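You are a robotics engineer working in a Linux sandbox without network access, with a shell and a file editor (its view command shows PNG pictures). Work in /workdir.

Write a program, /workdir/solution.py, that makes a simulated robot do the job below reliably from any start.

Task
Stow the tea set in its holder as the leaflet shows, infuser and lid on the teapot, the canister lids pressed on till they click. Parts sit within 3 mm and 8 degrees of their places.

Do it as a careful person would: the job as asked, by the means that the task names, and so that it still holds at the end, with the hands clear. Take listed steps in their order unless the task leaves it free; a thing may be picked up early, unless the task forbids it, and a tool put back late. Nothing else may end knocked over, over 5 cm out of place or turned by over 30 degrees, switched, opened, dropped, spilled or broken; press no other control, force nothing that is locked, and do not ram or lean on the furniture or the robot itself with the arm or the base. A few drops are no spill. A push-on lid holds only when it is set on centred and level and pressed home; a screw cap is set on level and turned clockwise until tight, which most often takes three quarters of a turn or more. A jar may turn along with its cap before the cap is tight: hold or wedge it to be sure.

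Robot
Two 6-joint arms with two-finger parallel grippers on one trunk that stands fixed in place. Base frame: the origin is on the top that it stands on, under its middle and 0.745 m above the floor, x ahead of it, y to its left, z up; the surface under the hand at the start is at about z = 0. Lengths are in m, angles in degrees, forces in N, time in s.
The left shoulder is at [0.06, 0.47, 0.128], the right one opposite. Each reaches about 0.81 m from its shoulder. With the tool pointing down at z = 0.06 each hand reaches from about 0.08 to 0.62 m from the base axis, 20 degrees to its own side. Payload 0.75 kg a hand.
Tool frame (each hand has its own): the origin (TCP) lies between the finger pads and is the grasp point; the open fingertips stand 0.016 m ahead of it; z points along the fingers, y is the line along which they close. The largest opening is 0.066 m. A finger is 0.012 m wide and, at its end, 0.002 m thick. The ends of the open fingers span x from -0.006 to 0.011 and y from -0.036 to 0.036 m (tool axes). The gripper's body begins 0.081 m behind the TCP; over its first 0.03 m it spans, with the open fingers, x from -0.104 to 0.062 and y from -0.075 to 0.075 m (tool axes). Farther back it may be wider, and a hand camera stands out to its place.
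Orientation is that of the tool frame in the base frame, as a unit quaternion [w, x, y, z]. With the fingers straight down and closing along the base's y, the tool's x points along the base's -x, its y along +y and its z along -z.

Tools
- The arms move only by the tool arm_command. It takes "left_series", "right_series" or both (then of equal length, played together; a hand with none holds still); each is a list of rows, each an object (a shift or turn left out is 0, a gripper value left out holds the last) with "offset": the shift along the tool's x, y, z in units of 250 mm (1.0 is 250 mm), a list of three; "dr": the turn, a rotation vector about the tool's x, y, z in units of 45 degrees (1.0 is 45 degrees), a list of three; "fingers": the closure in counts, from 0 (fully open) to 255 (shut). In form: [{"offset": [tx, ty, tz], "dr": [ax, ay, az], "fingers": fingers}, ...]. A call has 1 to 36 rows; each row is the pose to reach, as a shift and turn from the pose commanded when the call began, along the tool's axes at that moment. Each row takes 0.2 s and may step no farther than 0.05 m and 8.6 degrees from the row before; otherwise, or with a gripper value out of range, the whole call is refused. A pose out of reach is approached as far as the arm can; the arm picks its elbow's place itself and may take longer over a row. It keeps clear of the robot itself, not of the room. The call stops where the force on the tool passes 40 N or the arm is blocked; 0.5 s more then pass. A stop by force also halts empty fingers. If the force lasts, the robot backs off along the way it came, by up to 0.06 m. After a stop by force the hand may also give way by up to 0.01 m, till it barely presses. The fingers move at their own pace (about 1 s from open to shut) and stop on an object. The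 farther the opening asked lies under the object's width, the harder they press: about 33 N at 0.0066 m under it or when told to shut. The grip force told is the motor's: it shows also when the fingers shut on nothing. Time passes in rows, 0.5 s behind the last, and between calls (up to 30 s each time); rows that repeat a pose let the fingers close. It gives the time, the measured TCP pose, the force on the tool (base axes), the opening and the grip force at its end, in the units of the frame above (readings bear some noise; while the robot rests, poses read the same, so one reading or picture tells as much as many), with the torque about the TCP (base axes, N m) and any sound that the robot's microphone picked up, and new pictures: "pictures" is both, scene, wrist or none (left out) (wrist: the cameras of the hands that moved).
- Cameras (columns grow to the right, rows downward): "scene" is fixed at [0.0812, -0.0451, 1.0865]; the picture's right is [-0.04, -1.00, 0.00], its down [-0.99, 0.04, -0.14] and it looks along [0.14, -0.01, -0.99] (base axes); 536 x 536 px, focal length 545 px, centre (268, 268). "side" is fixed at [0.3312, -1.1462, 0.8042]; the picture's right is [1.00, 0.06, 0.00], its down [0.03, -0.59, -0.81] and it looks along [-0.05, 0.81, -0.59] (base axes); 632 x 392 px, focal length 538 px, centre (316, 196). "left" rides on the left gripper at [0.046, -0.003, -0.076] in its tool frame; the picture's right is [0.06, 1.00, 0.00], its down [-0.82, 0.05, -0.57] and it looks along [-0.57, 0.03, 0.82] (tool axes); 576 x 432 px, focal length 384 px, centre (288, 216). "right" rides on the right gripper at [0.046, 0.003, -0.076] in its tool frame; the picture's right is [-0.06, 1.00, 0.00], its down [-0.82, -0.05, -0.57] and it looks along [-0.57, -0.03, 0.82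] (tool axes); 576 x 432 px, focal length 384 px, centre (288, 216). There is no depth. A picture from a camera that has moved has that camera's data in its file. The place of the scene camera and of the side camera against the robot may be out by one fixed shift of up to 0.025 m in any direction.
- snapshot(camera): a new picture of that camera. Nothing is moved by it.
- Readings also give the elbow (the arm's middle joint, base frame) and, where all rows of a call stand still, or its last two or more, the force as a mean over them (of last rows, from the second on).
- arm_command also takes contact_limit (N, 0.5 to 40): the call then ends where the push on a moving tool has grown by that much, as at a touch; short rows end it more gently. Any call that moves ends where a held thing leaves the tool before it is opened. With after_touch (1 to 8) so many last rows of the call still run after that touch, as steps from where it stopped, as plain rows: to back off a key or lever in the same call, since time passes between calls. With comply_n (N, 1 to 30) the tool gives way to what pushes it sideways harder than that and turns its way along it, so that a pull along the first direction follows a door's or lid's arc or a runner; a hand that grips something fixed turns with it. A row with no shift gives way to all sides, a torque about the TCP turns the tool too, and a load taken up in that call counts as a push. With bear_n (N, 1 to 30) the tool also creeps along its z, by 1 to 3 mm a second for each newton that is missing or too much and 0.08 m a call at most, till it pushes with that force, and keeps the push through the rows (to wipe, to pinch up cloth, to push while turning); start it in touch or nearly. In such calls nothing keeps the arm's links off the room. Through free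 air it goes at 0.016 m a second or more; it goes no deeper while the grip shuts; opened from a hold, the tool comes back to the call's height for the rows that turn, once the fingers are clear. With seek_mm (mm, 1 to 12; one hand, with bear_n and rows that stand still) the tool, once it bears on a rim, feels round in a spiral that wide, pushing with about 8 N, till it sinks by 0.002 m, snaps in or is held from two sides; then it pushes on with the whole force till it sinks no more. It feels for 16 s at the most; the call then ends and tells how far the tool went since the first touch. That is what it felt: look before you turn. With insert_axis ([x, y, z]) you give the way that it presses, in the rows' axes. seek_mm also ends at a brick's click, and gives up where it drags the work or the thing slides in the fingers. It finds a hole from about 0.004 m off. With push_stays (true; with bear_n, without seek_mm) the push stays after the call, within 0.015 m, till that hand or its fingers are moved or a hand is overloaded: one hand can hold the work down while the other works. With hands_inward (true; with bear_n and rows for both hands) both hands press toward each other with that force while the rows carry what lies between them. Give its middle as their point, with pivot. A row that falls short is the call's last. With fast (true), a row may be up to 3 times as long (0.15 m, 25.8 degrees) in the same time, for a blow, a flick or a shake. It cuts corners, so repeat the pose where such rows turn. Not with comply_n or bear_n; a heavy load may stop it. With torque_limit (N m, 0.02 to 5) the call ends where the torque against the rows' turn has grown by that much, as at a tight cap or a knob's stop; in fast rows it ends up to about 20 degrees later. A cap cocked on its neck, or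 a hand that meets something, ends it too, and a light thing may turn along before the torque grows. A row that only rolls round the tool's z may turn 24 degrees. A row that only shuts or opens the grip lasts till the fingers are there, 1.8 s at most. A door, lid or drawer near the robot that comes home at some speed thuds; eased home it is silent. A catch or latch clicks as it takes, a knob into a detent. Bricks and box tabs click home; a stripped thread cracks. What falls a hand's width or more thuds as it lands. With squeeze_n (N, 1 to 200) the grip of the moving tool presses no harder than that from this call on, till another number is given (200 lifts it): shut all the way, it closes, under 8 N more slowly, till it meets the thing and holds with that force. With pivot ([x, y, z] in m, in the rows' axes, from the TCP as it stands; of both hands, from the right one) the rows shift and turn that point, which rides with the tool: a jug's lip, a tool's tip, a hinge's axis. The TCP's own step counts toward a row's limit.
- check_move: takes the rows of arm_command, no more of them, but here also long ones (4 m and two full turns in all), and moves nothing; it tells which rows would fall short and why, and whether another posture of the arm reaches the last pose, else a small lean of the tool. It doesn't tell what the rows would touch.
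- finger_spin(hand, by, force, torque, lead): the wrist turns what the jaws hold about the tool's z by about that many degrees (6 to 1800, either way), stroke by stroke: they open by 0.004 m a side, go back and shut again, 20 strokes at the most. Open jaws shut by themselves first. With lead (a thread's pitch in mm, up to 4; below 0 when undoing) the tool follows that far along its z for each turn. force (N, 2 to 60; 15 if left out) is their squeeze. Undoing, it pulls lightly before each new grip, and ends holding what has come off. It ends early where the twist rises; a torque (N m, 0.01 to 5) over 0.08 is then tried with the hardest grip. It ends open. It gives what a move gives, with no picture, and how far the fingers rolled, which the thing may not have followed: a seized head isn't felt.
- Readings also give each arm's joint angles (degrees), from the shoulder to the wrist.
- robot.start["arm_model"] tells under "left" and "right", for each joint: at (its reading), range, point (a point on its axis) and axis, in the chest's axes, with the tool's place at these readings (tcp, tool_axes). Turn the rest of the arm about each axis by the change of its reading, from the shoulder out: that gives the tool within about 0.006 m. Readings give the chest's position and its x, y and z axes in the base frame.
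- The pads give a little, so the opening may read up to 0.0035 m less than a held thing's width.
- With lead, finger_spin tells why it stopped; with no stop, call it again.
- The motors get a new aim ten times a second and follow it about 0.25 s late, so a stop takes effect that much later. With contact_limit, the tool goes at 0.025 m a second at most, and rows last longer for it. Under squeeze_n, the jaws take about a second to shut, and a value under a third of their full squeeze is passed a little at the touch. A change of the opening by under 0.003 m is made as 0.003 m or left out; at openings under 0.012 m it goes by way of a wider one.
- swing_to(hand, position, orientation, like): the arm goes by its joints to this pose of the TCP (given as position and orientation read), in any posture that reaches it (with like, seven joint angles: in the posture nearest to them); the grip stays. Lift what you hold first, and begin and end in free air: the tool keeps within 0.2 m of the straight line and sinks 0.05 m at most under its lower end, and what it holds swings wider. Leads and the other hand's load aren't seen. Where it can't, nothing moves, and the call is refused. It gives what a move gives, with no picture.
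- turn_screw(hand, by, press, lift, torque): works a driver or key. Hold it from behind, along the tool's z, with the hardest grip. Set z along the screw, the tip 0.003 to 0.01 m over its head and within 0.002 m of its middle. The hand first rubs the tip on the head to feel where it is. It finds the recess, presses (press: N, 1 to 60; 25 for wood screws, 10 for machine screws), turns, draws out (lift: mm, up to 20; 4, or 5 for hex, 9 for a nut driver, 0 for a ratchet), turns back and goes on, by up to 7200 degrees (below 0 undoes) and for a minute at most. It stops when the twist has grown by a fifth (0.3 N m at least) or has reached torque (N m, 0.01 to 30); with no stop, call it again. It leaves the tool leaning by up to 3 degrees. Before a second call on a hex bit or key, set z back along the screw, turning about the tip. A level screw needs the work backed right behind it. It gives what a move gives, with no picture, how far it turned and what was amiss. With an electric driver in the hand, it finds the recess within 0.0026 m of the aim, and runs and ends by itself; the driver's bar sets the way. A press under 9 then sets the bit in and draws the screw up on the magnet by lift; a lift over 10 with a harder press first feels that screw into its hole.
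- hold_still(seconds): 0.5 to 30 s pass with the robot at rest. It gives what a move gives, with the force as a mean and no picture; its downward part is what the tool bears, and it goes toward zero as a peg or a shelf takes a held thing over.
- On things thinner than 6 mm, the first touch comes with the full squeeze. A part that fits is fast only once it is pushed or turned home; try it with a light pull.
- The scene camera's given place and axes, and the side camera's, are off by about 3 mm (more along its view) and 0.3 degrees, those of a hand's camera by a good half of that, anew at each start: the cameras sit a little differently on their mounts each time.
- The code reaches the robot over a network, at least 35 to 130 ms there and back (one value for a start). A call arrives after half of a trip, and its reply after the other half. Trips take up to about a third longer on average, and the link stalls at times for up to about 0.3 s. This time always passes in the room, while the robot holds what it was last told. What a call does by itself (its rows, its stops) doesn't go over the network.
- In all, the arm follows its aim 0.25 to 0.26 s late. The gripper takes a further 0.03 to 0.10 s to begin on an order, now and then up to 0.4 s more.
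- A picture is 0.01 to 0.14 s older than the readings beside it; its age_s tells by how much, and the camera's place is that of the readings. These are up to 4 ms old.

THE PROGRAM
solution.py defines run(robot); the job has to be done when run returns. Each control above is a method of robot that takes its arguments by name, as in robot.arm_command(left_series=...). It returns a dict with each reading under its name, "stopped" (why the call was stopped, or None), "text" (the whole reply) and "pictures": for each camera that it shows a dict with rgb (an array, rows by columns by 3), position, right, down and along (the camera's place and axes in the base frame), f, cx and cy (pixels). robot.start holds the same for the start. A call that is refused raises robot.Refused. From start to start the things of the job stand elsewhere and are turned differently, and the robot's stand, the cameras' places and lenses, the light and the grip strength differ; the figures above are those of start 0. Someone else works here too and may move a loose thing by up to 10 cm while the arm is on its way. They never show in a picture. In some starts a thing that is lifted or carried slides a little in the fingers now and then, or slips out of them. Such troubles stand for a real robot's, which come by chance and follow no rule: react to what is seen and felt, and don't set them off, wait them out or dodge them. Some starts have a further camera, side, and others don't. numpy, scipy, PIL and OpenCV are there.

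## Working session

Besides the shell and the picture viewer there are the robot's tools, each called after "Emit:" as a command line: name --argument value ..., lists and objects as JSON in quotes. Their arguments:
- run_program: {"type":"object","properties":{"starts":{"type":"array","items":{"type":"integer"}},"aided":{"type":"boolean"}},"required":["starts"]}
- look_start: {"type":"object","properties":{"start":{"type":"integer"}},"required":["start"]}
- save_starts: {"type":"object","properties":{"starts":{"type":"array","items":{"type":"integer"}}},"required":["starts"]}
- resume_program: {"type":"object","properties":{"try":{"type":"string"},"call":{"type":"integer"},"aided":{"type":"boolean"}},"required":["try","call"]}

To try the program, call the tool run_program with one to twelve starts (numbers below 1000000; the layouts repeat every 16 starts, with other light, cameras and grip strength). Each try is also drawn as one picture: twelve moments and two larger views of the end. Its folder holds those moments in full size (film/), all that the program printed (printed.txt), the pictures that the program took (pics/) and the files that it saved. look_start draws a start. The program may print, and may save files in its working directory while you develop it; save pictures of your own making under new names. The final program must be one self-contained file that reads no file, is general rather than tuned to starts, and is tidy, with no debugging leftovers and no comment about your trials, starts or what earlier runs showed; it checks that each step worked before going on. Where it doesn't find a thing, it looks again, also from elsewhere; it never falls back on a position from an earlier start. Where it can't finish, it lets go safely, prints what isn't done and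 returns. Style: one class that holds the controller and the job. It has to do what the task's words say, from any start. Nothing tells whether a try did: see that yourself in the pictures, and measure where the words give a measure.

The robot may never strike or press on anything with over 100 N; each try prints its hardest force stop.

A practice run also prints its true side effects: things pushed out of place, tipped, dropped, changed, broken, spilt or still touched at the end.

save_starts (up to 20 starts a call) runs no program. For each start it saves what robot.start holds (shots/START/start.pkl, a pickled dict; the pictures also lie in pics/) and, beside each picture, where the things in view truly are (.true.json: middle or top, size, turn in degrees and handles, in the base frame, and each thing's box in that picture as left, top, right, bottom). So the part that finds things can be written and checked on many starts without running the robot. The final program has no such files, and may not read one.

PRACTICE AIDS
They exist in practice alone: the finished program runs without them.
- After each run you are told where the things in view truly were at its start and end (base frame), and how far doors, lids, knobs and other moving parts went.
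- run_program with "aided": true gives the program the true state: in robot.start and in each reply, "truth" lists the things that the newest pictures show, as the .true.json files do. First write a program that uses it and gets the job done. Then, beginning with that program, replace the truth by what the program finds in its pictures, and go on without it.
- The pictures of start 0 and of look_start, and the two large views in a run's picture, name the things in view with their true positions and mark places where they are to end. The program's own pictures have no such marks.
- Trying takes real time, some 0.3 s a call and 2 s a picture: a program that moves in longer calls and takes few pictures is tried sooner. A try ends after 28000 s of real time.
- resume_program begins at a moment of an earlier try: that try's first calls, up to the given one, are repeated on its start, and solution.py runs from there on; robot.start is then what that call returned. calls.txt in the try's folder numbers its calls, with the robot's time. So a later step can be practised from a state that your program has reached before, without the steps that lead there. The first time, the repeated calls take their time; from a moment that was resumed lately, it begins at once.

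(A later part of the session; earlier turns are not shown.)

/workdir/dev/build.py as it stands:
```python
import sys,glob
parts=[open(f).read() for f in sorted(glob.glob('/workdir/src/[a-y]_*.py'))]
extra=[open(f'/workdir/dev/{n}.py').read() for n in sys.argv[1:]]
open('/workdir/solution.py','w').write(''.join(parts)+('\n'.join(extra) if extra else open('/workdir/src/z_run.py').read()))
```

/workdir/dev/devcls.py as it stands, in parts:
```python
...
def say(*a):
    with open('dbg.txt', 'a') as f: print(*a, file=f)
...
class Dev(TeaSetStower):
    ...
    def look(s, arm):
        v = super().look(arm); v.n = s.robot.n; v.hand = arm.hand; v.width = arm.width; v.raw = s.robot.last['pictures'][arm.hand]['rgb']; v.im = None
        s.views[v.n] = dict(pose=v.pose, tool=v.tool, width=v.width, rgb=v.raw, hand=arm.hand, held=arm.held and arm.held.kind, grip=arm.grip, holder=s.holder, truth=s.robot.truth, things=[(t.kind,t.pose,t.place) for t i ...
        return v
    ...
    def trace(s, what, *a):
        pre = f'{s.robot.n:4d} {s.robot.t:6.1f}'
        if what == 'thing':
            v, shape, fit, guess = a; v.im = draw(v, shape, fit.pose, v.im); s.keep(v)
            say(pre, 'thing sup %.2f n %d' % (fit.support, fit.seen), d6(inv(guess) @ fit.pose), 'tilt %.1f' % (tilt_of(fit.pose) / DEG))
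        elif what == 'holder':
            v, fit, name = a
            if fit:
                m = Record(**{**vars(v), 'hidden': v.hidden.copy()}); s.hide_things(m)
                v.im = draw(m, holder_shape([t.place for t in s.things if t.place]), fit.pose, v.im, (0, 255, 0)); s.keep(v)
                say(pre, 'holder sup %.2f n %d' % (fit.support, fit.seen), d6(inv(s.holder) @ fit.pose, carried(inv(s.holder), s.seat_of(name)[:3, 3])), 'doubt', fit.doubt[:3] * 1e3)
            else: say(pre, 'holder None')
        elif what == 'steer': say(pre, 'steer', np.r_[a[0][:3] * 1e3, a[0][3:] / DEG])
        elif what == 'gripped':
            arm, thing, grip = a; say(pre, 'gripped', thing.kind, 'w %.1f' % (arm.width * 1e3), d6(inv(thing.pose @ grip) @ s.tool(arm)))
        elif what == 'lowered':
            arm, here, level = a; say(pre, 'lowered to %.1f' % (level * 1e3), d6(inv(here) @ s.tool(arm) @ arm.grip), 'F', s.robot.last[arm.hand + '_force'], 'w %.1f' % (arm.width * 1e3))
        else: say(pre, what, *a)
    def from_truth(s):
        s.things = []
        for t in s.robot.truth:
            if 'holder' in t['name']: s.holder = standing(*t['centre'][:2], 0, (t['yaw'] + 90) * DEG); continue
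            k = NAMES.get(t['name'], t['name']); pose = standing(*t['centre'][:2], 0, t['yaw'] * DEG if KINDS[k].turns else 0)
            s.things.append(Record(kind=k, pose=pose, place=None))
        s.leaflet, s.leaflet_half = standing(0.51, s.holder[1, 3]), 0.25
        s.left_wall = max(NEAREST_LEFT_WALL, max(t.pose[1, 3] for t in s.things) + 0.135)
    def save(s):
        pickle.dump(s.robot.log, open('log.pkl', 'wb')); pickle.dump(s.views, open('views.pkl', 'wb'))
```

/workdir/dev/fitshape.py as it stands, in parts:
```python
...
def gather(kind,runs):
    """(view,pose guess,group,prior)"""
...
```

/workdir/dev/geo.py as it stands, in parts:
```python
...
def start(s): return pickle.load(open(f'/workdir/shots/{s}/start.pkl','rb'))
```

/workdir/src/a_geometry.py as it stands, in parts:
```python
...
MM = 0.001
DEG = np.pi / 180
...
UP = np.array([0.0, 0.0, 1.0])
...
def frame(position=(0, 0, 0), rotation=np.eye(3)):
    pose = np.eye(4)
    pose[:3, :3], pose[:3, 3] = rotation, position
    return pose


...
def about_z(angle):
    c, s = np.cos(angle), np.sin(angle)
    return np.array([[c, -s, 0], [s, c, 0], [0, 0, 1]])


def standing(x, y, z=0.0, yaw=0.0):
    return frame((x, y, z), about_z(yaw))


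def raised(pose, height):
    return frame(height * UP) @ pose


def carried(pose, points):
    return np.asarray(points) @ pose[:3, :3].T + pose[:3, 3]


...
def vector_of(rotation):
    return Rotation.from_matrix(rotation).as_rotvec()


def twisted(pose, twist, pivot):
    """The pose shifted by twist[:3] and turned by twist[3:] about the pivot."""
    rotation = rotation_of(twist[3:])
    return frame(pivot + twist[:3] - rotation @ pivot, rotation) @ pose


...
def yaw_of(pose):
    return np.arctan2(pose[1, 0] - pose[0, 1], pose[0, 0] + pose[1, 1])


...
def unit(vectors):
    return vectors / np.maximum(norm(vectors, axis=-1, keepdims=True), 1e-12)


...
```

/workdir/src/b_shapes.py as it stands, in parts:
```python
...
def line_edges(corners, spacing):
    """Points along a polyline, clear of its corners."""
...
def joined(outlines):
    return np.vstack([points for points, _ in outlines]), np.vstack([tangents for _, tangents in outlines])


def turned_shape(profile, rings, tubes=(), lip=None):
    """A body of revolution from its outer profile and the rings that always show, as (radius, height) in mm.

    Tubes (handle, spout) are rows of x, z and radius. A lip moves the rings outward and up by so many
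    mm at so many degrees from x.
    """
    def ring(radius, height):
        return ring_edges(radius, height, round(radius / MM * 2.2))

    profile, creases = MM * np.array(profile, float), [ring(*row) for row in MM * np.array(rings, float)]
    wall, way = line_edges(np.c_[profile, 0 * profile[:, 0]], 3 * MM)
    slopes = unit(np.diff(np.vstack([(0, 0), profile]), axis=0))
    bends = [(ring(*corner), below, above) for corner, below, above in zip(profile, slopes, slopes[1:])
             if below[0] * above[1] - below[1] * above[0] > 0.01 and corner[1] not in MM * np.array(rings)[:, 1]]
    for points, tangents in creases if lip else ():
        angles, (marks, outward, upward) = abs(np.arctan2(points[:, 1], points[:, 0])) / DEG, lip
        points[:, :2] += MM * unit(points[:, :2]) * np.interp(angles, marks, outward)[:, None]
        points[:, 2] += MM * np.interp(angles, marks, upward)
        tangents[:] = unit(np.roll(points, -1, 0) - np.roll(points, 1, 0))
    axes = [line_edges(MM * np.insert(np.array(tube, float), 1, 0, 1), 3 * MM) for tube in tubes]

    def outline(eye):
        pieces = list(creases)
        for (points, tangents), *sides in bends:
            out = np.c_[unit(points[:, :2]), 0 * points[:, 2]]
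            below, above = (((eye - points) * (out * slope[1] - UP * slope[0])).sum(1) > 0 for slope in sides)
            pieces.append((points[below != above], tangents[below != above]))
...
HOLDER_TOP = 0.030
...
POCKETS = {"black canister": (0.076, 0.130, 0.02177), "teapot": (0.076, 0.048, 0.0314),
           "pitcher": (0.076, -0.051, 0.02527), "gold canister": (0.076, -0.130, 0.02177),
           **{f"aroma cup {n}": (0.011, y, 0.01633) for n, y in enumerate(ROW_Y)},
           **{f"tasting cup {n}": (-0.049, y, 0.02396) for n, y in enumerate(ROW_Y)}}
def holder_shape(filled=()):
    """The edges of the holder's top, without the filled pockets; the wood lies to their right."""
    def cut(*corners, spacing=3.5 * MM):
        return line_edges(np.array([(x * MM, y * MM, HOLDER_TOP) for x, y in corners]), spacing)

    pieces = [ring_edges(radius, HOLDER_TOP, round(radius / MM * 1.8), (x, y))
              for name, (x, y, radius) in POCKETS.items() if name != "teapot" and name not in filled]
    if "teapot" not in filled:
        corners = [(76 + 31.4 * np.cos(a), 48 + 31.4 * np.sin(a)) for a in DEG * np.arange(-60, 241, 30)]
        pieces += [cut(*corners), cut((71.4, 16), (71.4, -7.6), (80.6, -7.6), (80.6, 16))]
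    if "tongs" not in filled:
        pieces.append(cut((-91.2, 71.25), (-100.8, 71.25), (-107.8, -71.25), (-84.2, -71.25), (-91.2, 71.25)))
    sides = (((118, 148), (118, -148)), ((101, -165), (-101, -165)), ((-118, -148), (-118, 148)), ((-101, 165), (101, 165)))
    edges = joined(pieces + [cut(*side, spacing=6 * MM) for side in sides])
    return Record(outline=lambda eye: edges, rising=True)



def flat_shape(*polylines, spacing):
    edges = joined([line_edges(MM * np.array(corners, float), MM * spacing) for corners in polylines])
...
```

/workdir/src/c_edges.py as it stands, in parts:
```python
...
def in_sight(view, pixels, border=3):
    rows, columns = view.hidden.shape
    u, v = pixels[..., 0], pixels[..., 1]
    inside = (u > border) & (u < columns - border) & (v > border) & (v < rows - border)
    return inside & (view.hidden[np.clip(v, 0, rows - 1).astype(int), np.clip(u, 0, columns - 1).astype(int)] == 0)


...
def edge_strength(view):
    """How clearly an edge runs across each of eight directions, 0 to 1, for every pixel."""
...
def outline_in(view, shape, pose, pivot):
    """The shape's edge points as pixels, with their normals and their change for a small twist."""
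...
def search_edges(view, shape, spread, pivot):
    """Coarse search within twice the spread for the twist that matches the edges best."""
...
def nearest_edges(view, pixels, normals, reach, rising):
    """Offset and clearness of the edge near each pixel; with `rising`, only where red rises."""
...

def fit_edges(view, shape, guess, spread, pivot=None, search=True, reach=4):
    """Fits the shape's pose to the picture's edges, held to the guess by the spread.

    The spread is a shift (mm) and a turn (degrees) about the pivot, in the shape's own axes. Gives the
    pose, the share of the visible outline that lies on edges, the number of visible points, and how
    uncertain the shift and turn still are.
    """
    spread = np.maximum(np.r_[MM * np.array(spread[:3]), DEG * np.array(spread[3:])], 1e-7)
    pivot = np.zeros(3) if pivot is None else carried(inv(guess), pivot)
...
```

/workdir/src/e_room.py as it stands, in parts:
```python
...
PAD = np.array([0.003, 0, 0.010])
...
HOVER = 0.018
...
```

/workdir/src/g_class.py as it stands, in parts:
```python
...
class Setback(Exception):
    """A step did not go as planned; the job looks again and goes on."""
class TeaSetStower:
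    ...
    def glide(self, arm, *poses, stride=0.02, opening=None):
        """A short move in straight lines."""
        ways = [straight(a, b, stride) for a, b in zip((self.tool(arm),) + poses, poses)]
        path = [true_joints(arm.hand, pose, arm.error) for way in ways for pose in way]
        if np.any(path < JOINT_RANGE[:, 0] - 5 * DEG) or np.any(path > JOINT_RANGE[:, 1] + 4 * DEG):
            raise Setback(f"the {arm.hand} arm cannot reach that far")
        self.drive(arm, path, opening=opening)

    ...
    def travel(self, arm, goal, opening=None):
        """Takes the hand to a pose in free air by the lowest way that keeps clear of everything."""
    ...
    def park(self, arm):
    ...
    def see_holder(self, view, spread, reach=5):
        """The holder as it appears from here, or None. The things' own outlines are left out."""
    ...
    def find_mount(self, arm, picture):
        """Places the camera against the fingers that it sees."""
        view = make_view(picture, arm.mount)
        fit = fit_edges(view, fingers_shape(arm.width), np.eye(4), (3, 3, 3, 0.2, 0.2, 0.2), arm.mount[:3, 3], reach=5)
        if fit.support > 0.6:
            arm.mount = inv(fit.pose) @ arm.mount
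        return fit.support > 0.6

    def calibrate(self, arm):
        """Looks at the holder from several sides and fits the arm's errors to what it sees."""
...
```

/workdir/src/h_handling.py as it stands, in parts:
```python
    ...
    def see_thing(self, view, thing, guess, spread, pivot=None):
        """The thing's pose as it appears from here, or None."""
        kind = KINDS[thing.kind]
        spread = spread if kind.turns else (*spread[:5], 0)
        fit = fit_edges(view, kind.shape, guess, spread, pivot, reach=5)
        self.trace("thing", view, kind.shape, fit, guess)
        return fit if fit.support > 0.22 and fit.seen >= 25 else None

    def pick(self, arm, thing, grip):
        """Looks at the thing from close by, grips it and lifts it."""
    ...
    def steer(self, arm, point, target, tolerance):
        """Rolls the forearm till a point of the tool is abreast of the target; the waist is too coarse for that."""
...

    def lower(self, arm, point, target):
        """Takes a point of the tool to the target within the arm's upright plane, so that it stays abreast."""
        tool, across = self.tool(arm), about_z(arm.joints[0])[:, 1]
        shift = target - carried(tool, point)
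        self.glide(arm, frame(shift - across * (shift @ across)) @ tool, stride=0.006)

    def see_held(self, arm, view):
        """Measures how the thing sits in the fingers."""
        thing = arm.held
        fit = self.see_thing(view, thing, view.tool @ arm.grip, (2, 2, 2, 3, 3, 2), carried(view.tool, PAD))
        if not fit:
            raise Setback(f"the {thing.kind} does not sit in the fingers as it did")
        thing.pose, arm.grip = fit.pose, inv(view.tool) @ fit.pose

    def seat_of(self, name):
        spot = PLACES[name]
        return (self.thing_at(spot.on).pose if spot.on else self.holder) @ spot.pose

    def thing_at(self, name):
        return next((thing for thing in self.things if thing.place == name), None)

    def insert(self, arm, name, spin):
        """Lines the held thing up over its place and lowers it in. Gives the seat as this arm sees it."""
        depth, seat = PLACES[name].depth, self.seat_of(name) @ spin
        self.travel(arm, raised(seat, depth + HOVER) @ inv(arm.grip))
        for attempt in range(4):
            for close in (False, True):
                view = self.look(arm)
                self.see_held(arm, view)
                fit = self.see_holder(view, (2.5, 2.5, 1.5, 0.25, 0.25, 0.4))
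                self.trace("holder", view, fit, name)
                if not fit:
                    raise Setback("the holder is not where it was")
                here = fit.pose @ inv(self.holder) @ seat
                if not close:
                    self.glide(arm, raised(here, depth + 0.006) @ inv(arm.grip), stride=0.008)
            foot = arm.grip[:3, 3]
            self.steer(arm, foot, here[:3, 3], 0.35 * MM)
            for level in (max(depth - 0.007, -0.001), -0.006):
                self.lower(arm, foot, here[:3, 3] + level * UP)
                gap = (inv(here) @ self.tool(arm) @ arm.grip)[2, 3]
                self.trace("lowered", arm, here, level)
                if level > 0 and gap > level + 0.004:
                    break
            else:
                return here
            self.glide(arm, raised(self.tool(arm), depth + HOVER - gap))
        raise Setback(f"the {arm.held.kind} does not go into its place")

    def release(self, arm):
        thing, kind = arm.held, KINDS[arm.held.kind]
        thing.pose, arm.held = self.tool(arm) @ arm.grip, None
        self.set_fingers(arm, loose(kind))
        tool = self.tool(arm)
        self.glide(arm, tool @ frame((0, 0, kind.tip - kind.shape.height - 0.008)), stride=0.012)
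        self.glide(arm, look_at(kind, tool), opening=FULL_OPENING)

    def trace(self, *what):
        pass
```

View /workdir/v/a.png

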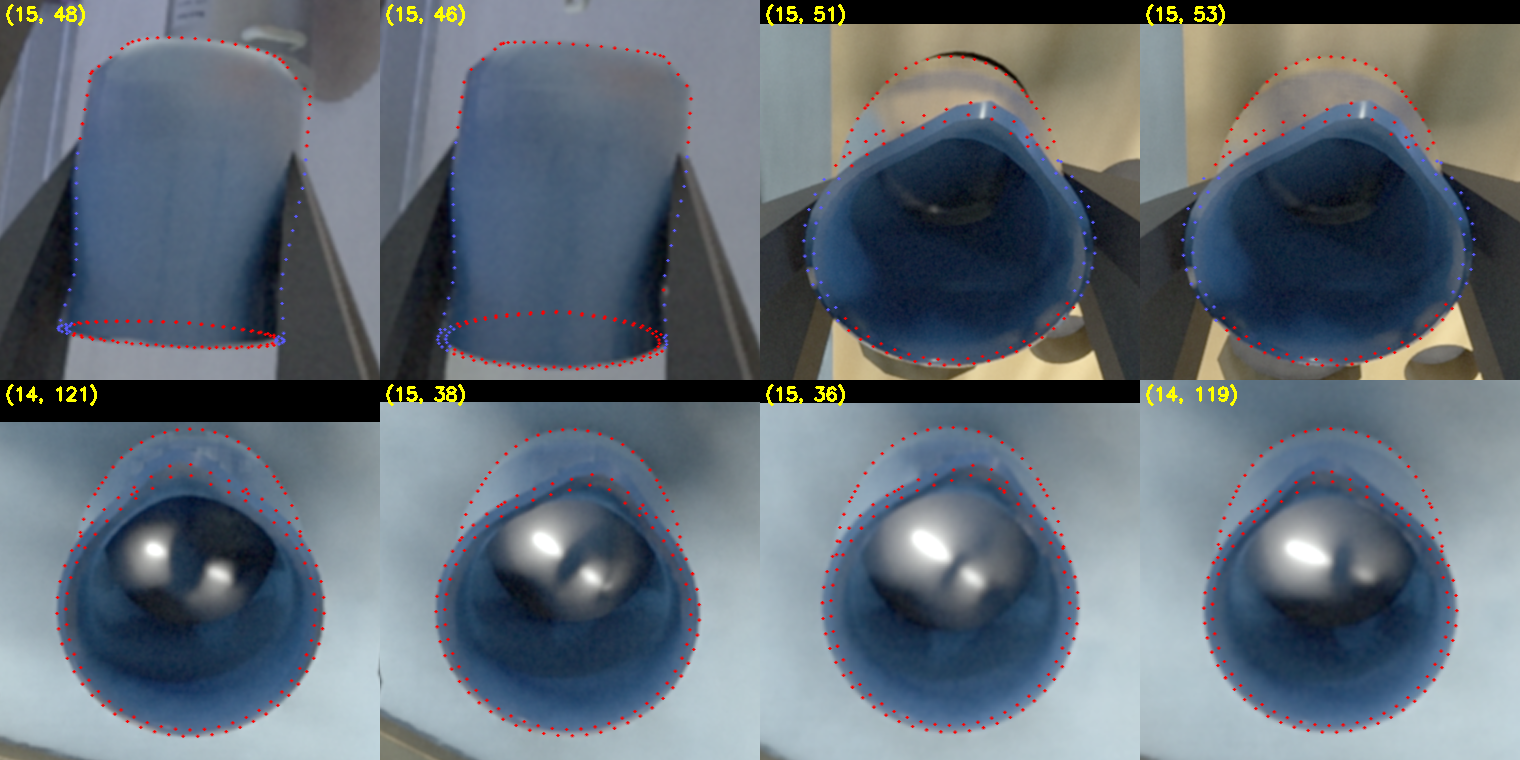

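View /workdir/v/b.png

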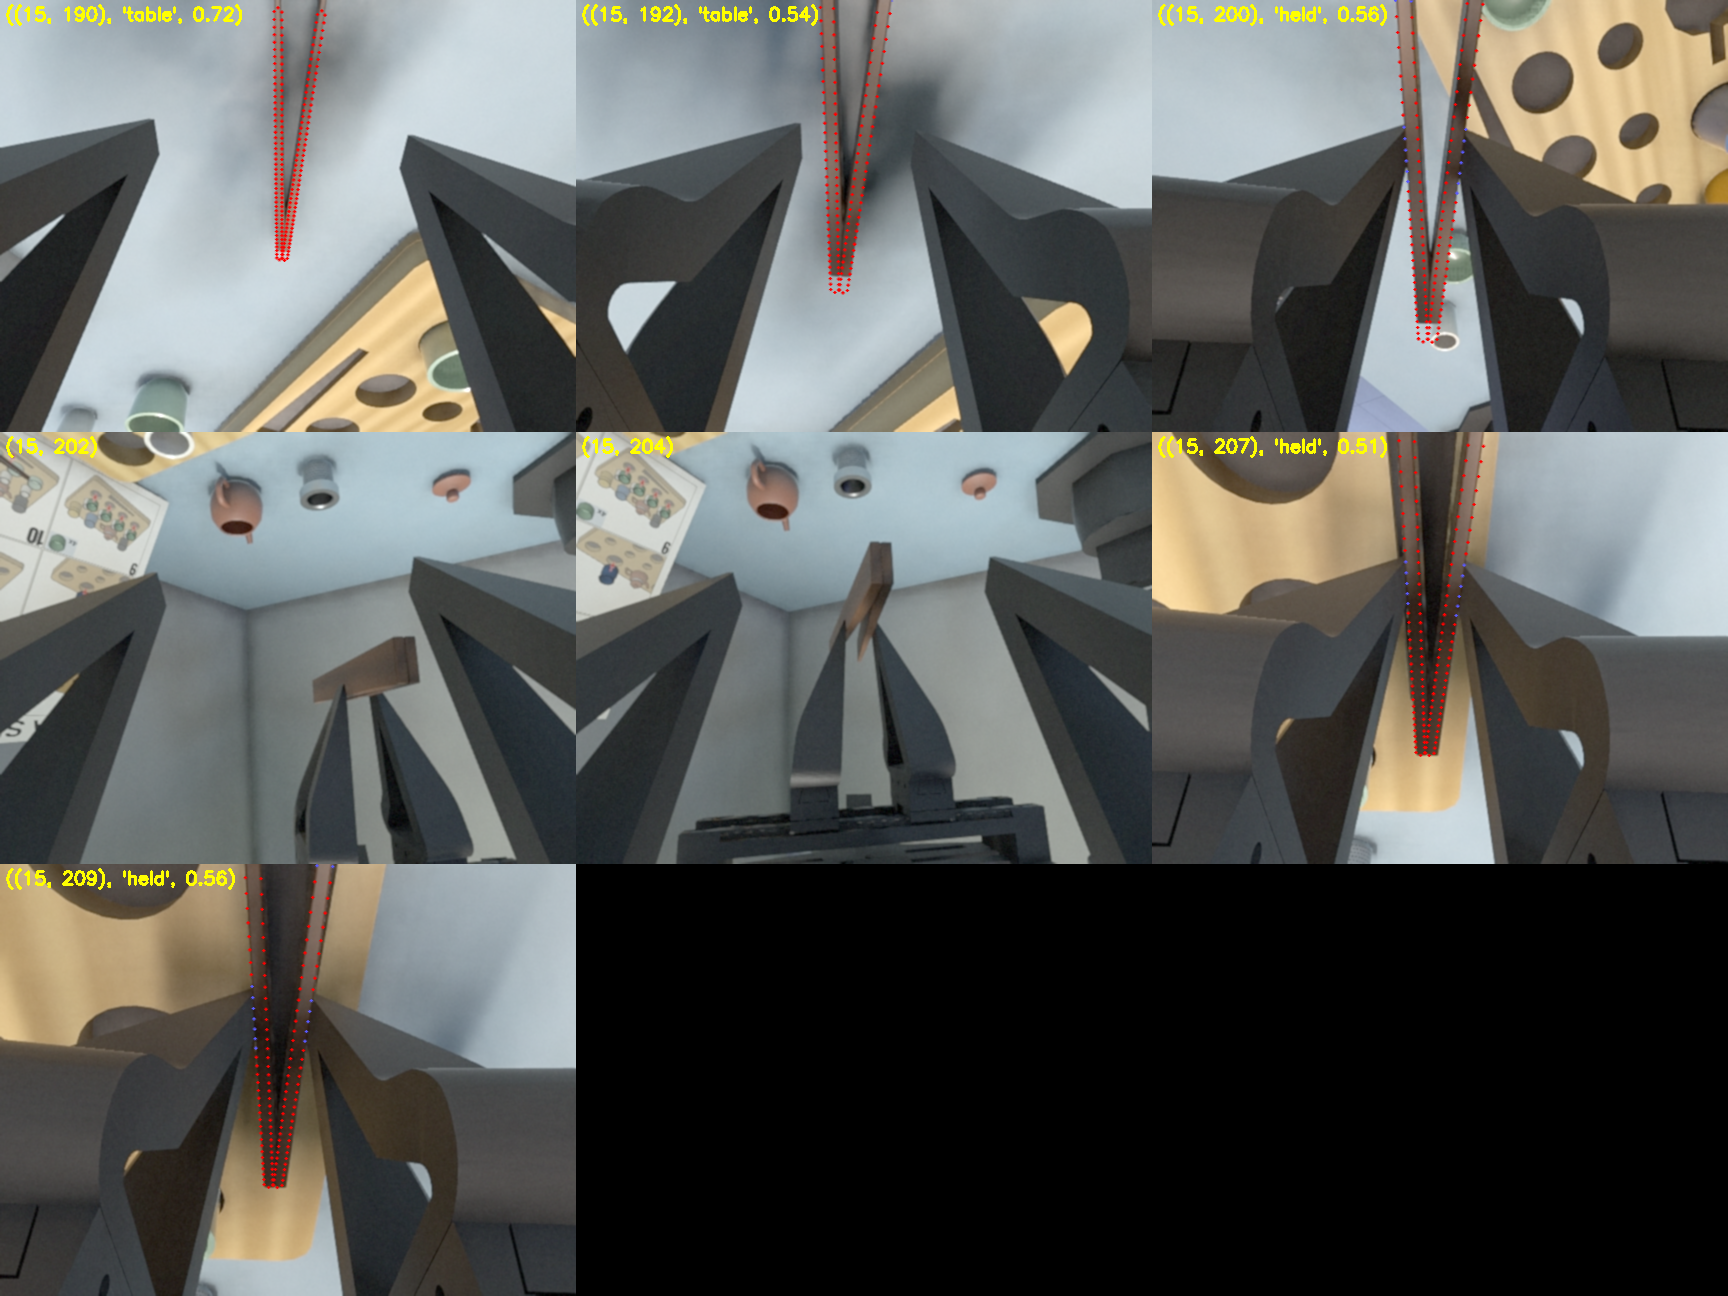

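```bash
cd /workdir; cat > src/d_kinds.py <<'E'


# --------------------------------------------------------------------------------- the tea set

def tongs_shape():
    """Two slats on edge that meet at -x. Their short ends count as much as a good part of their length."""
    slats = [MM * np.array([[(-70, side * inner, z), (70, side * (inner + 7.6), z)] for inner in (0, 3.2) for z in (0, 16)])
             for side in (1, -1)]
    tops = [line_edges(edge, 4 * MM) for _, inner, _, outer in slats for edge in (inner, outer)]
    tops += [line_edges(np.array(end), 0.3 * MM) for _, inner, _, outer in slats for end in zip(inner, outer)]

    def outline(eye):
        return joined(tops + [line_edges(slat[2], 4 * MM) for side, slat in zip((1, -1), slats) if side * eye[1] > 0.02])

    return Record(outline=outline, rising=False, hull=np.reshape(slats, (-1, 3)), radius=0.006, height=0.016)


def kind(shape, colour, tip, width, turns=None, posts=()):
    """`tip`: height of the fingertips and `width`: the opening in a grip (mm). `turns`: the headings
    (degrees) from which a thing that is not round may be gripped. `posts`: x, radius, top of what juts out."""
    return Record(shape=shape, colour=colour, tip=tip * MM, width=width * MM, turns=turns,
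                  posts=MM * np.array(posts, float).reshape(-1, 3))


TEAPOT = turned_shape([(20, 0), (27.8, 7.9), (29.7, 20.6), (27.7, 34.6), (20, 45)], [(17.76, 45.3)],
                      tubes=[[(28, 33.9, 3.1), (46.6, 39, 3.1), (52.3, 26.5, 3.1), (43.1, 13.2, 3.1), (28, 10.7, 3.1)],
                             [(-28, 26, 5.7), (-39.1, 30.6, 4.9), (-47.3, 43.5, 3.4)]])
INFUSER = turned_shape([(14, 0), (15.8, 3.5), (15.8, 27.8), (20.35, 27.81), (20.35, 38)],
                       [(20.35, 38), (14.6, 38), (13.35, 36.8)])
TEAPOT_LID = turned_shape([(10.6, 0), (12.2, 1.5), (12.2, 7), (20.65, 7.01), (20.65, 7.3), (5.1, 14.5), (6.55, 16.4),
                           (6.55, 24.2), (4, 26)], [(20.65, 7.3)])
PITCHER = turned_shape([(18, 0), (24.5, 7), (24.7, 26), (21.6, 47.9), (23.35, 60)], [(23.35, 60), (21.8, 60)],
                       lip=((0, 6, 14, 25, 40), (2.9, 1.95, 0.95, 0.45, 0)))
CANISTER = turned_shape([(20.1, 0), (21.4, 1.2), (21.4, 50), (18.4, 50.01), (18.4, 60)], [(17.85, 60), (21.4, 50)])
CANISTER_LID = turned_shape([(22.5, 0), (22.5, 15.3), (21.7, 16.3)], [(21.7, 16.3), (22.5, 0)])
AROMA_CUP = turned_shape([(12.8, 0), (15.5, 5), (16.1, 30), (16.45, 50)], [(16.45, 50), (13.35, 50)])
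TASTING_CUP = turned_shape([(16, 0), (22.4, 7.7), (23.7, 22), (24.35, 36)], [(24.35, 36), (21.3, 36)])
KINDS = {
    "teapot": kind(TEAPOT, "clay", 19, 59.5, turns=(0, 15, -15, 30, -30, 180, 165, -165, 150, -150),
                   posts=[(43, 12, 42), (-41, 11, 46)]),
    "infuser": kind(INFUSER, "steel", 30.5, 40.5),
    "teapot lid": kind(TEAPOT_LID, "clay", 15, 13),
    "pitcher": kind(PITCHER, "blue", 23, 49, turns=tuple(range(0, 360, 15))),
    "black canister": kind(CANISTER, "black", 32, 42.5),
    "gold canister": kind(CANISTER, "gold", 32, 42.5),
    "black lid": kind(CANISTER_LID, "black", 3.5, 45),
    "gold lid": kind(CANISTER_LID, "gold", 3.5, 45),
    "aroma cup": kind(AROMA_CUP, "white", 32, 32),
    "tasting cup": kind(TASTING_CUP, "green", 21, 48),
    "tongs": kind(tongs_shape(), "clay", 8, 14, turns=(0, 180), posts=[(x, 9 + x / 18, 16) for x in range(-63, 64, 14)]),
}


def place(kind, depth, pocket=None, yaw=0, on=None, height=None):
    """A place in a pocket of the holder or `on` another part; the part sinks in by `depth` (mm)."""
    x, y = POCKETS[pocket][:2] if pocket in POCKETS else pocket or (0, 0)
    return Record(kind=kind, depth=depth * MM, on=on,
                  pose=standing(x, y, HOLDER_TOP - depth * MM if on is None else height * MM, yaw * DEG))


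# In the leaflet's order.
PLACES = {
    "teapot": place("teapot", 18, "teapot", yaw=-90),
    "infuser": place("infuser", 28, on="teapot", height=17),
    "teapot lid": place("teapot lid", 7, on="infuser", height=31),
    "pitcher": place("pitcher", 18, "pitcher", yaw=-90),
    **{name: place(name, 18, name) for name in ("black canister", "gold canister")},
    **{f"{colour} lid": place(f"{colour} lid", 10, on=f"{colour} canister", height=50) for colour in ("black", "gold")},
    **{f"aroma cup {n}": place("aroma cup", 18, f"aroma cup {n}") for n in range(4)},
    **{f"tasting cup {n}": place("tasting cup", 14, f"tasting cup {n}") for n in range(4)},
    "tongs": place("tongs", 6, (-0.096, 0), yaw=-90),
}
E
python - <<'E'
p='src/b_shapes.py'; s=open(p).read()
s=s.replace('''A lip moves the rings outward and up by so many
    mm at so many degrees from x.''','''A lip moves the rings outward: at so many
    degrees from x, by so many mm.''')
s=s.replace('''        angles, (marks, outward, upward) = abs(np.arctan2(points[:, 1], points[:, 0])) / DEG, lip
        points[:, :2] += MM * unit(points[:, :2]) * np.interp(angles, marks, outward)[:, None]
        points[:, 2] += MM * np.interp(angles, marks, upward)
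''','''        angles = abs(np.arctan2(points[:, 1], points[:, 0])) / DEG
        points[:, :2] += MM * unit(points[:, :2]) * np.interp(angles, *lip)[:, None]
''')
s=s.replace("rising=True)\n\n\n\ndef","rising=True)\n\n\ndef")
open(p,'w').write(s)
p='src/c_edges.py'; s=open(p).read()
i=s.index('def fit_edges')
s=s[:i]+'''def fit_edges(view, shape, guess, spread, pivot=None, search=True, reach=4, restarts=0):
    """Fits the shape's pose to the picture's edges, held to the guess by the spread.

    The spread is a shift (mm) and a turn (degrees) about the pivot, in the shape's own axes. Gives the
    pose, the share of the visible outline that lies on edges and the number of visible points.
    Restarts free a fit that has caught on a neighbouring edge.
    """
    def settle(twist, reach):
        for reach in [r for r in (20, 16, 12, 9, 7, 5, 4, 3, 3, 2, 2) if r <= reach]:
            pixels, normals, change = outline_in(view, shape, twisted(np.eye(4), twist, pivot), pivot + twist[:3])
            seen = in_sight(view, pixels)
            if seen.sum() < 12:
                return Record(pose=guess, support=0.0, merit=-1.0, seen=0)
            slope = np.einsum("nk,nkj->nj", normals[seen], change[seen])
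            offsets, clear = nearest_edges(view, pixels[seen], normals[seen], reach, shape.rising)
            step = np.zeros(6)
            for scale in (0.6, 0.4, 0.3):
                weight = 0.5 * clear / (1 + ((offsets - slope @ step) / (scale * reach)) ** 2) ** 2
                step = np.linalg.solve((slope.T * weight) @ slope + np.diag(spread ** -2),
                                       (slope.T * weight) @ offsets - twist / spread ** 2)
            twist = twist + step
        support = np.mean(clear / (1 + (abs(offsets - slope @ step) / 1.1) ** 4))
        return Record(pose=guess @ twisted(np.eye(4), twist, pivot), support=support, seen=int(seen.sum()),
                      merit=support - 0.006 * np.sum((twist / spread) ** 2), twist=twist, slope=slope * spread)

    spread = np.maximum(np.r_[MM * np.array(spread[:3]), DEG * np.array(spread[3:])], 1e-7)
    pivot = np.zeros(3) if pivot is None else carried(inv(guess), pivot)
    if search:
        edge_strength(view)
    view = Record(**{**vars(view), "pose": inv(guess) @ view.pose})
    best = settle(search_edges(view, shape, spread, pivot) if search else np.zeros(6), reach)
    for number, kick in enumerate(np.random.default_rng(0).normal(size=(restarts * bool(best.seen), 6))):
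        scatter = np.linalg.cholesky(inv(best.slope.T @ best.slope / (8 * best.seen) + np.eye(6)))
        fit = settle(best.twist + spread * (scatter @ kick), 4) if number else settle(np.zeros(6), reach)
        best = max(best, fit, key=lambda fit: fit.merit)
    return best
'''
open(p,'w').write(s)
E
cd dev; sed -i "s/, 'doubt', fit.doubt\[:3\] \* 1e3//" devcls.py; cat > t9.py <<'E'
from fitshape import *
import time
def d6(T, point=(0,0,0)): return np.r_[(carried(T, point) - point) * 1e3, vector_of(T[:3, :3]) / DEG].round(1)
for kind,shift,runs in (('aroma cup',-2,(15,)),('tasting cup',-1,(15,)),('pitcher',4,(15,)),('gold canister',1,(15,)),('tongs',0,(15,)),('teapot',-1.5,(14,)),('infuser',0,(14,)),('teapot lid',-1,(14,)),('gold lid',-6,(15,))):
    K=KINDS[kind]; print('==',kind)
    for v,p,g,t in gather(kind,runs):
        if t!='held': continue
        out=[]
        for r in (0,12):
            t0=time.time(); f=fit_edges(v,K.shape,p@frame((0,0,shift*MM)),(2,2,2,3,3,2*bool(K.turns)),carried(v.tool,PAD),reach=5,restarts=r)
            G=inv(v.tool)@f.pose; out+=['%.2f'%f.support,(G[:3,3]*1e3).round(1),(G[:2,2]/DEG).round(1),'%.2fs |'%(time.time()-t0)]
        print(g,*out)
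E
python t9.py
```

```text
== aroma cup
(15, 144) 0.71 [ 9.2 -0.2 51.7] [-9.9  0.2] 0.06s | 0.71 [ 9.2 -0.2 51.7] [-9.9  0.2] 0.06s |
(15, 151) 0.87 [ 9.4 -0.2 51.5] [-10.    0.3] 0.06s | 0.87 [ 9.4 -0.2 51.5] [-10.    0.2] 0.06s |
(15, 153) 0.89 [ 9.4 -0.2 51.5] [-10.    0.2] 0.06s | 0.89 [ 9.4 -0.2 51.5] [-10.    0.3] 0.06s |
== tasting cup
(15, 172) 0.79 [ 1.5 -0.1 39.6] [0.5 0.1] 0.05s | 0.79 [ 1.5 -0.1 39.6] [0.5 0.1] 0.07s |
(15, 179) 0.80 [ 1.5 -0.  39.5] [0.4 0.1] 0.05s | 0.80 [ 1.5 -0.  39.5] [0.4 0.1] 0.07s |
(15, 181) 0.80 [ 1.5 -0.  39.5] [0.4 0.1] 0.04s | 0.80 [ 1.5 -0.  39.5] [0.4 0.1] 0.07s |
== pitcher
(15, 44) 0.54 [ 5.7 -0.1 37.2] [0.4 0.1] 0.08s | 0.54 [ 5.7 -0.1 37.2] [0.4 0.1] 0.09s |
(15, 51) 0.52 [ 5.8 -0.1 37.5] [0.2 0.4] 0.10s | 0.52 [ 5.8 -0.1 37.5] [0.2 0.4] 0.10s |
(15, 53) 0.55 [ 5.7 -0.1 37.2] [0.5 0.2] 0.07s | 0.55 [ 5.7 -0.1 37.2] [0.5 0.2] 0.09s |
== gold canister
(15, 68) 0.90 [17.4 -0.4 47.8] [-16.6   0.4] 0.05s | 0.90 [17.4 -0.4 47.8] [-16.6   0.4] 0.07s |
(15, 75) 0.87 [17.6 -0.3 47.9] [-16.8   0.4] 0.05s | 0.87 [17.6 -0.3 47.9] [-16.7   0.4] 0.07s |
== tongs
(15, 200) 0.65 [ 3.5 -0.2 27.2] [-2.5  0.1] 0.05s | 0.65 [ 3.3  0.3 26.8] [-3.1 -0. ] 0.05s |
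(15, 207) 0.63 [ 3.7  0.4 27.9] [-1.7  0.2] 0.05s | 0.64 [ 3.7  0.4 27.9] [-1.7  0.2] 0.05s |
(15, 209) 0.65 [ 3.6  0.2 27.5] [-2.1  0. ] 0.05s | 0.65 [ 3.6  0.2 27.5] [-2.1  0. ] 0.05s |
== teapot
(14, 44) 0.80 [ 6.2  0.2 35.8] [-0.2 -0.3] 0.05s | 0.80 [ 6.2  0.2 35.8] [-0.2 -0.3] 0.09s |
(14, 51) 0.78 [ 6.5  0.1 35.6] [-0.5 -0.3] 0.06s | 0.79 [ 6.5  0.1 35.6] [-0.5 -0.3] 0.10s |
(14, 53) 0.81 [ 6.4  0.1 35.5] [-0.5 -0.2] 0.06s | 0.81 [ 6.4  0.1 35.5] [-0.5 -0.2] 0.09s |
== infuser
(14, 70) 0.84 [ 1.8  0.1 47.6] [ 0.4 -0.1] 0.05s | 0.84 [ 1.8  0.1 47.6] [ 0.4 -0.1] 0.07s |
(14, 77) 0.84 [ 2.1 -0.2 47.5] [0.1 0.3] 0.05s | 0.85 [ 2.1 -0.2 47.5] [0.1 0.3] 0.07s |
(14, 79) 0.83 [ 2.2 -0.2 47.5] [0.  0.3] 0.05s | 0.84 [ 2.2 -0.2 47.5] [0.  0.4] 0.07s |
== teapot lid
(14, 99) 0.84 [ 5.7  0.  33.2] [-7. -0.] 0.04s | 0.86 [ 5.9  0.1 32.8] [-7.6  0.3] 0.06s |
(14, 106) 0.77 [ 5.9 -0.1 32.9] [-6.9  0.2] 0.04s | 0.79 [ 5.9 -0.1 32.9] [-6.9  0.2] 0.06s |
(14, 108) 0.84 [ 5.9 -0.  32.9] [-6.8 -0.1] 0.04s | 0.84 [ 5.9 -0.  32.9] [-6.8 -0.1] 0.07s |
== gold lid
(15, 89) 0.89 [ 1.1  0.  24.9] [-0.6 -0.5] 0.05s | 0.90 [ 1.1 -0.  24.9] [-0.6 -0.5] 0.07s |
(15, 96) 0.86 [ 1.3  0.1 25. ] [-1.2 -0.8] 0.05s | 0.86 [ 1.3  0.1 24.9] [-1.2 -0.8] 0.07s |
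(15, 98) 0.82 [ 1.3  0.  24.8] [-1.2 -0.7] 0.06s | 0.82 [ 1.3  0.  24.8] [-1.1 -0.8] 0.06s |
(15, 104) 0.75 [ 2.2  0.1 25.2] [-4.  -0.5] 0.06s | 0.76 [ 2.2  0.1 25.2] [-4.  -0.5] 0.06s |
(15, 106) 0.67 [ 2.3  0.  25. ] [-4.2 -0.1] 0.06s | 0.81 [ 2.5  0.1 24.7] [-7.7 -0.8] 0.06s |
(15, 114) 0.68 [ 2.9  0.1 25. ] [-7.7 -0.4] 0.05s | 0.78 [ 3.3  0.2 24.5] [-11.5  -1. ] 0.06s |
(15, 116) 0.68 [ 3.1  0.1 24.7] [-9.5  1.4] 0.06s | 0.81 [ 3.3  0.2 24.3] [-11.6  -1.1] 0.06s |
(15, 126) 0.62 [ 4.1  0.3 24.3] [-11.8  -0.8] 0.06s | 0.80 [ 3.8  0.2 24.3] [-14.3  -1.1] 0.07s |
(15, 128) 0.81 [ 3.9  0.2 24.1] [-14.4  -1.4] 0.06s | 0.81 [ 3.9  0.2 24.1] [-14.4  -1.4] 0.06s |
```

```bash
cd /workdir; python - <<'E'
p='src/h_handling.py'; s=open(p).read()
s=s.replace("fit = fit_edges(view, kind.shape, guess, spread, pivot, reach=5)","fit = fit_edges(view, kind.shape, guess, spread, pivot, reach=5, restarts=12)")
s=s.replace("fit.support > 0.22","fit.support > 0.4")
i=s.index('    def lower(self'); j=s.index('    def see_held')
s=s[:i]+'''    def lower(self, arm, point, *targets):
        """Takes a point of the tool to the targets within the arm's upright plane, so that it stays abreast."""
        tool, across = self.tool(arm), about_z(arm.joints[0])[:, 1]
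        shifts = [target - carried(tool, point) for target in targets]
        self.glide(arm, *[frame(shift - across * (shift @ across)) @ tool for shift in shifts], stride=0.006)

'''+s[j:]
i=s.index('    def insert(self'); j=s.index('    def release')
s=s[:i]+'''    def sight(self, arm, seat, here):
        """Measures the held thing again, and gives the seat as this arm sees it, else as it last did."""
        view = self.look(arm)
        self.see_held(arm, view)
        fit = self.see_holder(view, (2, 2, 1.2, 0.25, 0.25, 0.35))
        self.trace("holder", view, fit, seat)
        return fit.pose @ inv(self.holder) @ seat if fit else here

    def insert(self, arm, name, spin):
        """Lines the held thing up over its place and lowers it in. Gives the seat as this arm sees it."""
        depth = PLACES[name].depth
        here = seat = self.seat_of(name) @ spin
        self.travel(arm, raised(seat, depth + HOVER) @ inv(arm.grip))
        for _ in range(4):
            here = self.sight(arm, seat, here)
            self.glide(arm, raised(here, depth + 0.007) @ inv(arm.grip), stride=0.008)
            here = self.sight(arm, seat, here)
            foot = arm.grip[:3, 3]
            self.steer(arm, foot, here[:3, 3], 0.35 * MM)
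            for levels in ((depth + 0.002, depth - 0.005), (-0.002,)):
                self.lower(arm, foot, *[here[:3, 3] + level * UP for level in levels])
                gap = (inv(here) @ self.tool(arm) @ arm.grip)[2, 3]
                self.trace("lowered", arm, here, levels[-1])
                if gap > depth - 0.002:
                    break
            else:
                return here
            self.glide(arm, raised(self.tool(arm), depth + HOVER - gap))
        raise Setback(f"the {arm.held.kind} does not go into its place")

'''+s[j:]
open(p,'w').write(s)
p='dev/devcls.py'; s=open(p).read()
s=s.replace("v, fit, name = a","v, fit, seat = a").replace("s.seat_of(name)[:3, 3]","seat[:3, 3]")
open(p,'w').write(s)
E
cat > dev/x_lid.py <<'E'

GOLD, BLACK = (0.208, -0.263), (0.284, -0.314)
def after(s, arm, thing, name):
    v = s.look(arm); fit = s.see_thing(v, thing, thing.pose, (2, 2, 3, 3, 3, 3)); h = s.see_holder(v, (2.5, 2.5, 1.5, 0.25, 0.25, 0.4)); s.trace('holder', v, h, s.seat_of(name))
    thing.pose = s.holder @ inv(h.pose) @ (fit or thing).pose
    say('seated', d6(inv(s.seat_of(name)) @ thing.pose), [t for t in s.robot.truth if norm(t['centre'][:2] - thing.pose[:2, 3]) < 0.02])
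    thing.pose = standing(*thing.pose[:3, 3], yaw_of(thing.pose))

def run(robot):
    s = Dev(robot)
    try:
        for arm in s.arms.values(): say('mount', s.find_mount(arm, robot.start['pictures'][arm.hand]))
        for arm in s.arms.values(): s.park(arm)
        s.robot.snapshot(camera='scene'); s.from_truth()
        s.things += [Record(kind='gold lid', pose=standing(*GOLD), place=None), Record(kind='black lid', pose=standing(*BLACK), place=None)]
        for arm in s.arms.values():
            s.calibrate(arm); say(arm.hand, len(arm.sights), arm.error[:12] / DEG, arm.error[12:15] * 1e3, arm.error[15:] / DEG, 'fr', arm.friction / DEG, arm.droop, arm.bias / DEG)
        for name in ['gold canister', 'gold lid']:
            kind = PLACES[name].kind; say('=====', name)
            thing = max([t for t in s.things if t.kind == kind and not t.place], key=lambda t: t.pose[1, 3])
            support = [s.thing_at(PLACES[name].on)] if PLACES[name].on else []
            t0 = time.process_time()
            plan = s.plan(thing, s.seat_of(name), PLACES[name].depth, support=support)
            arm = plan.arm; say('plan', plan.effort, time.process_time() - t0, arm.hand, 'lean', np.arccos(-plan.grip[2, 2]) / DEG)
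            s.pick(arm, thing, plan.grip)
            here = s.insert(arm, name, plan.spin)
            if 'lid' in name:
                v = s.look(arm); s.see_held(arm, v)
                for level in (-4, -7, -10, -13):
                    s.lower(arm, arm.grip[:3, 3], here[:3, 3] + level * MM * UP); s.trace('lowered', arm, here, level * MM)
                    v = s.look(arm); s.see_held(arm, v); say(d6(inv(here) @ s.tool(arm) @ arm.grip))
                    if 'click' in s.robot.log[-2][2]['text']: break
                s.lower(arm, arm.grip[:3, 3], here[:3, 3]); s.trace('lowered', arm, here, 0)
            s.release(arm); thing.place = name
            after(s, arm, thing, name)
    except Exception: say(traceback.format_exc()); print(traceback.format_exc())
    finally: s.save()
E
python dev/build.py devcls x_lid
```

```text
(no output)
```

Emit:
run_program --starts '[13]' --aided true

```text
start 13: the program ran to its end; ended at 141 s after 85 calls; force stops 0; side effects: none; picture: runs/016_start13/film.png
truly, at the start (base frame, m): tea set holder middle [0.357, 0.012, 0.015], turned -95.0 degrees; tasting cup middle [0.324, 0.378, 0.018], turned 160.0 degrees; aroma cup middle [0.084, 0.083, 0.025], turned 45.0 degrees; tasting cup middle [0.064, 0.306, 0.018], turned -174.0 degrees; aroma cup middle [0.099, -0.154, 0.025], turned -17.0 degrees; tasting cup middle [0.332, -0.229, 0.018], turned -71.0 degrees; aroma cup middle [0.469, -0.211, 0.025], turned -177.0 degrees; tasting cup middle [0.16, -0.071, 0.018], turned 16.0 degrees; aroma cup middle [0.186, -0.362, 0.025], turned 108.0 degrees; clay teapot middle [0.433, 0.27, 0.023], turned -108.0 degrees; tea infuser middle [0.339, 0.287, 0.019], turned -93.0 degrees; teapot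 lid middle [0.223, 0.394, 0.013], turned 24.0 degrees; tea pitcher middle [0.162, 0.032, 0.03], turned -163.0 degrees; black tea canister middle [0.128, -0.275, 0.03], turned -103.0 degrees; gold tea canister middle [0.532, -0.273, 0.03], turned 169.0 degrees; pair of tea tongs middle [0.154, 0.201, 0.008], turned 113.0 degrees
truly, at the end (base frame, m): tea set holder middle [0.357, 0.012, 0.015], turned -95.0 degrees; tasting cup middle [0.324, 0.378, 0.018], turned 160.0 degrees; aroma cup middle [0.084, 0.083, 0.025], turned 45.0 degrees; tasting cup middle [0.064, 0.306, 0.018], turned -174.0 degrees; aroma cup middle [0.099, -0.154, 0.025], turned -17.0 degrees; tasting cup middle [0.332, -0.229, 0.018], turned -71.0 degrees; aroma cup middle [0.469, -0.211, 0.025], turned -177.0 degrees; tasting cup middle [0.16, -0.071, 0.018], turned 16.0 degrees; aroma cup middle [0.186, -0.362, 0.025], turned 108.0 degrees; clay teapot middle [0.433, 0.27, 0.023], turned -108.0 degrees; tea infuser middle [0.339, 0.287, 0.019], turned -93.0 degrees; teapot lid middle [0.223, 0.394, 0.013], turned 24.0 degrees; tea pitcher middle [0.162, 0.032, 0.03], turned -163.0 degrees; black tea canister middle [0.128, -0.275, 0.03], turned -103.0 degrees; gold tea canister middle [0.423, -0.123, 0.042], turned 135.0 degrees; pair of tea tongs middle [0.154, 0.201, 0.008], turned 113.0 degrees
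```

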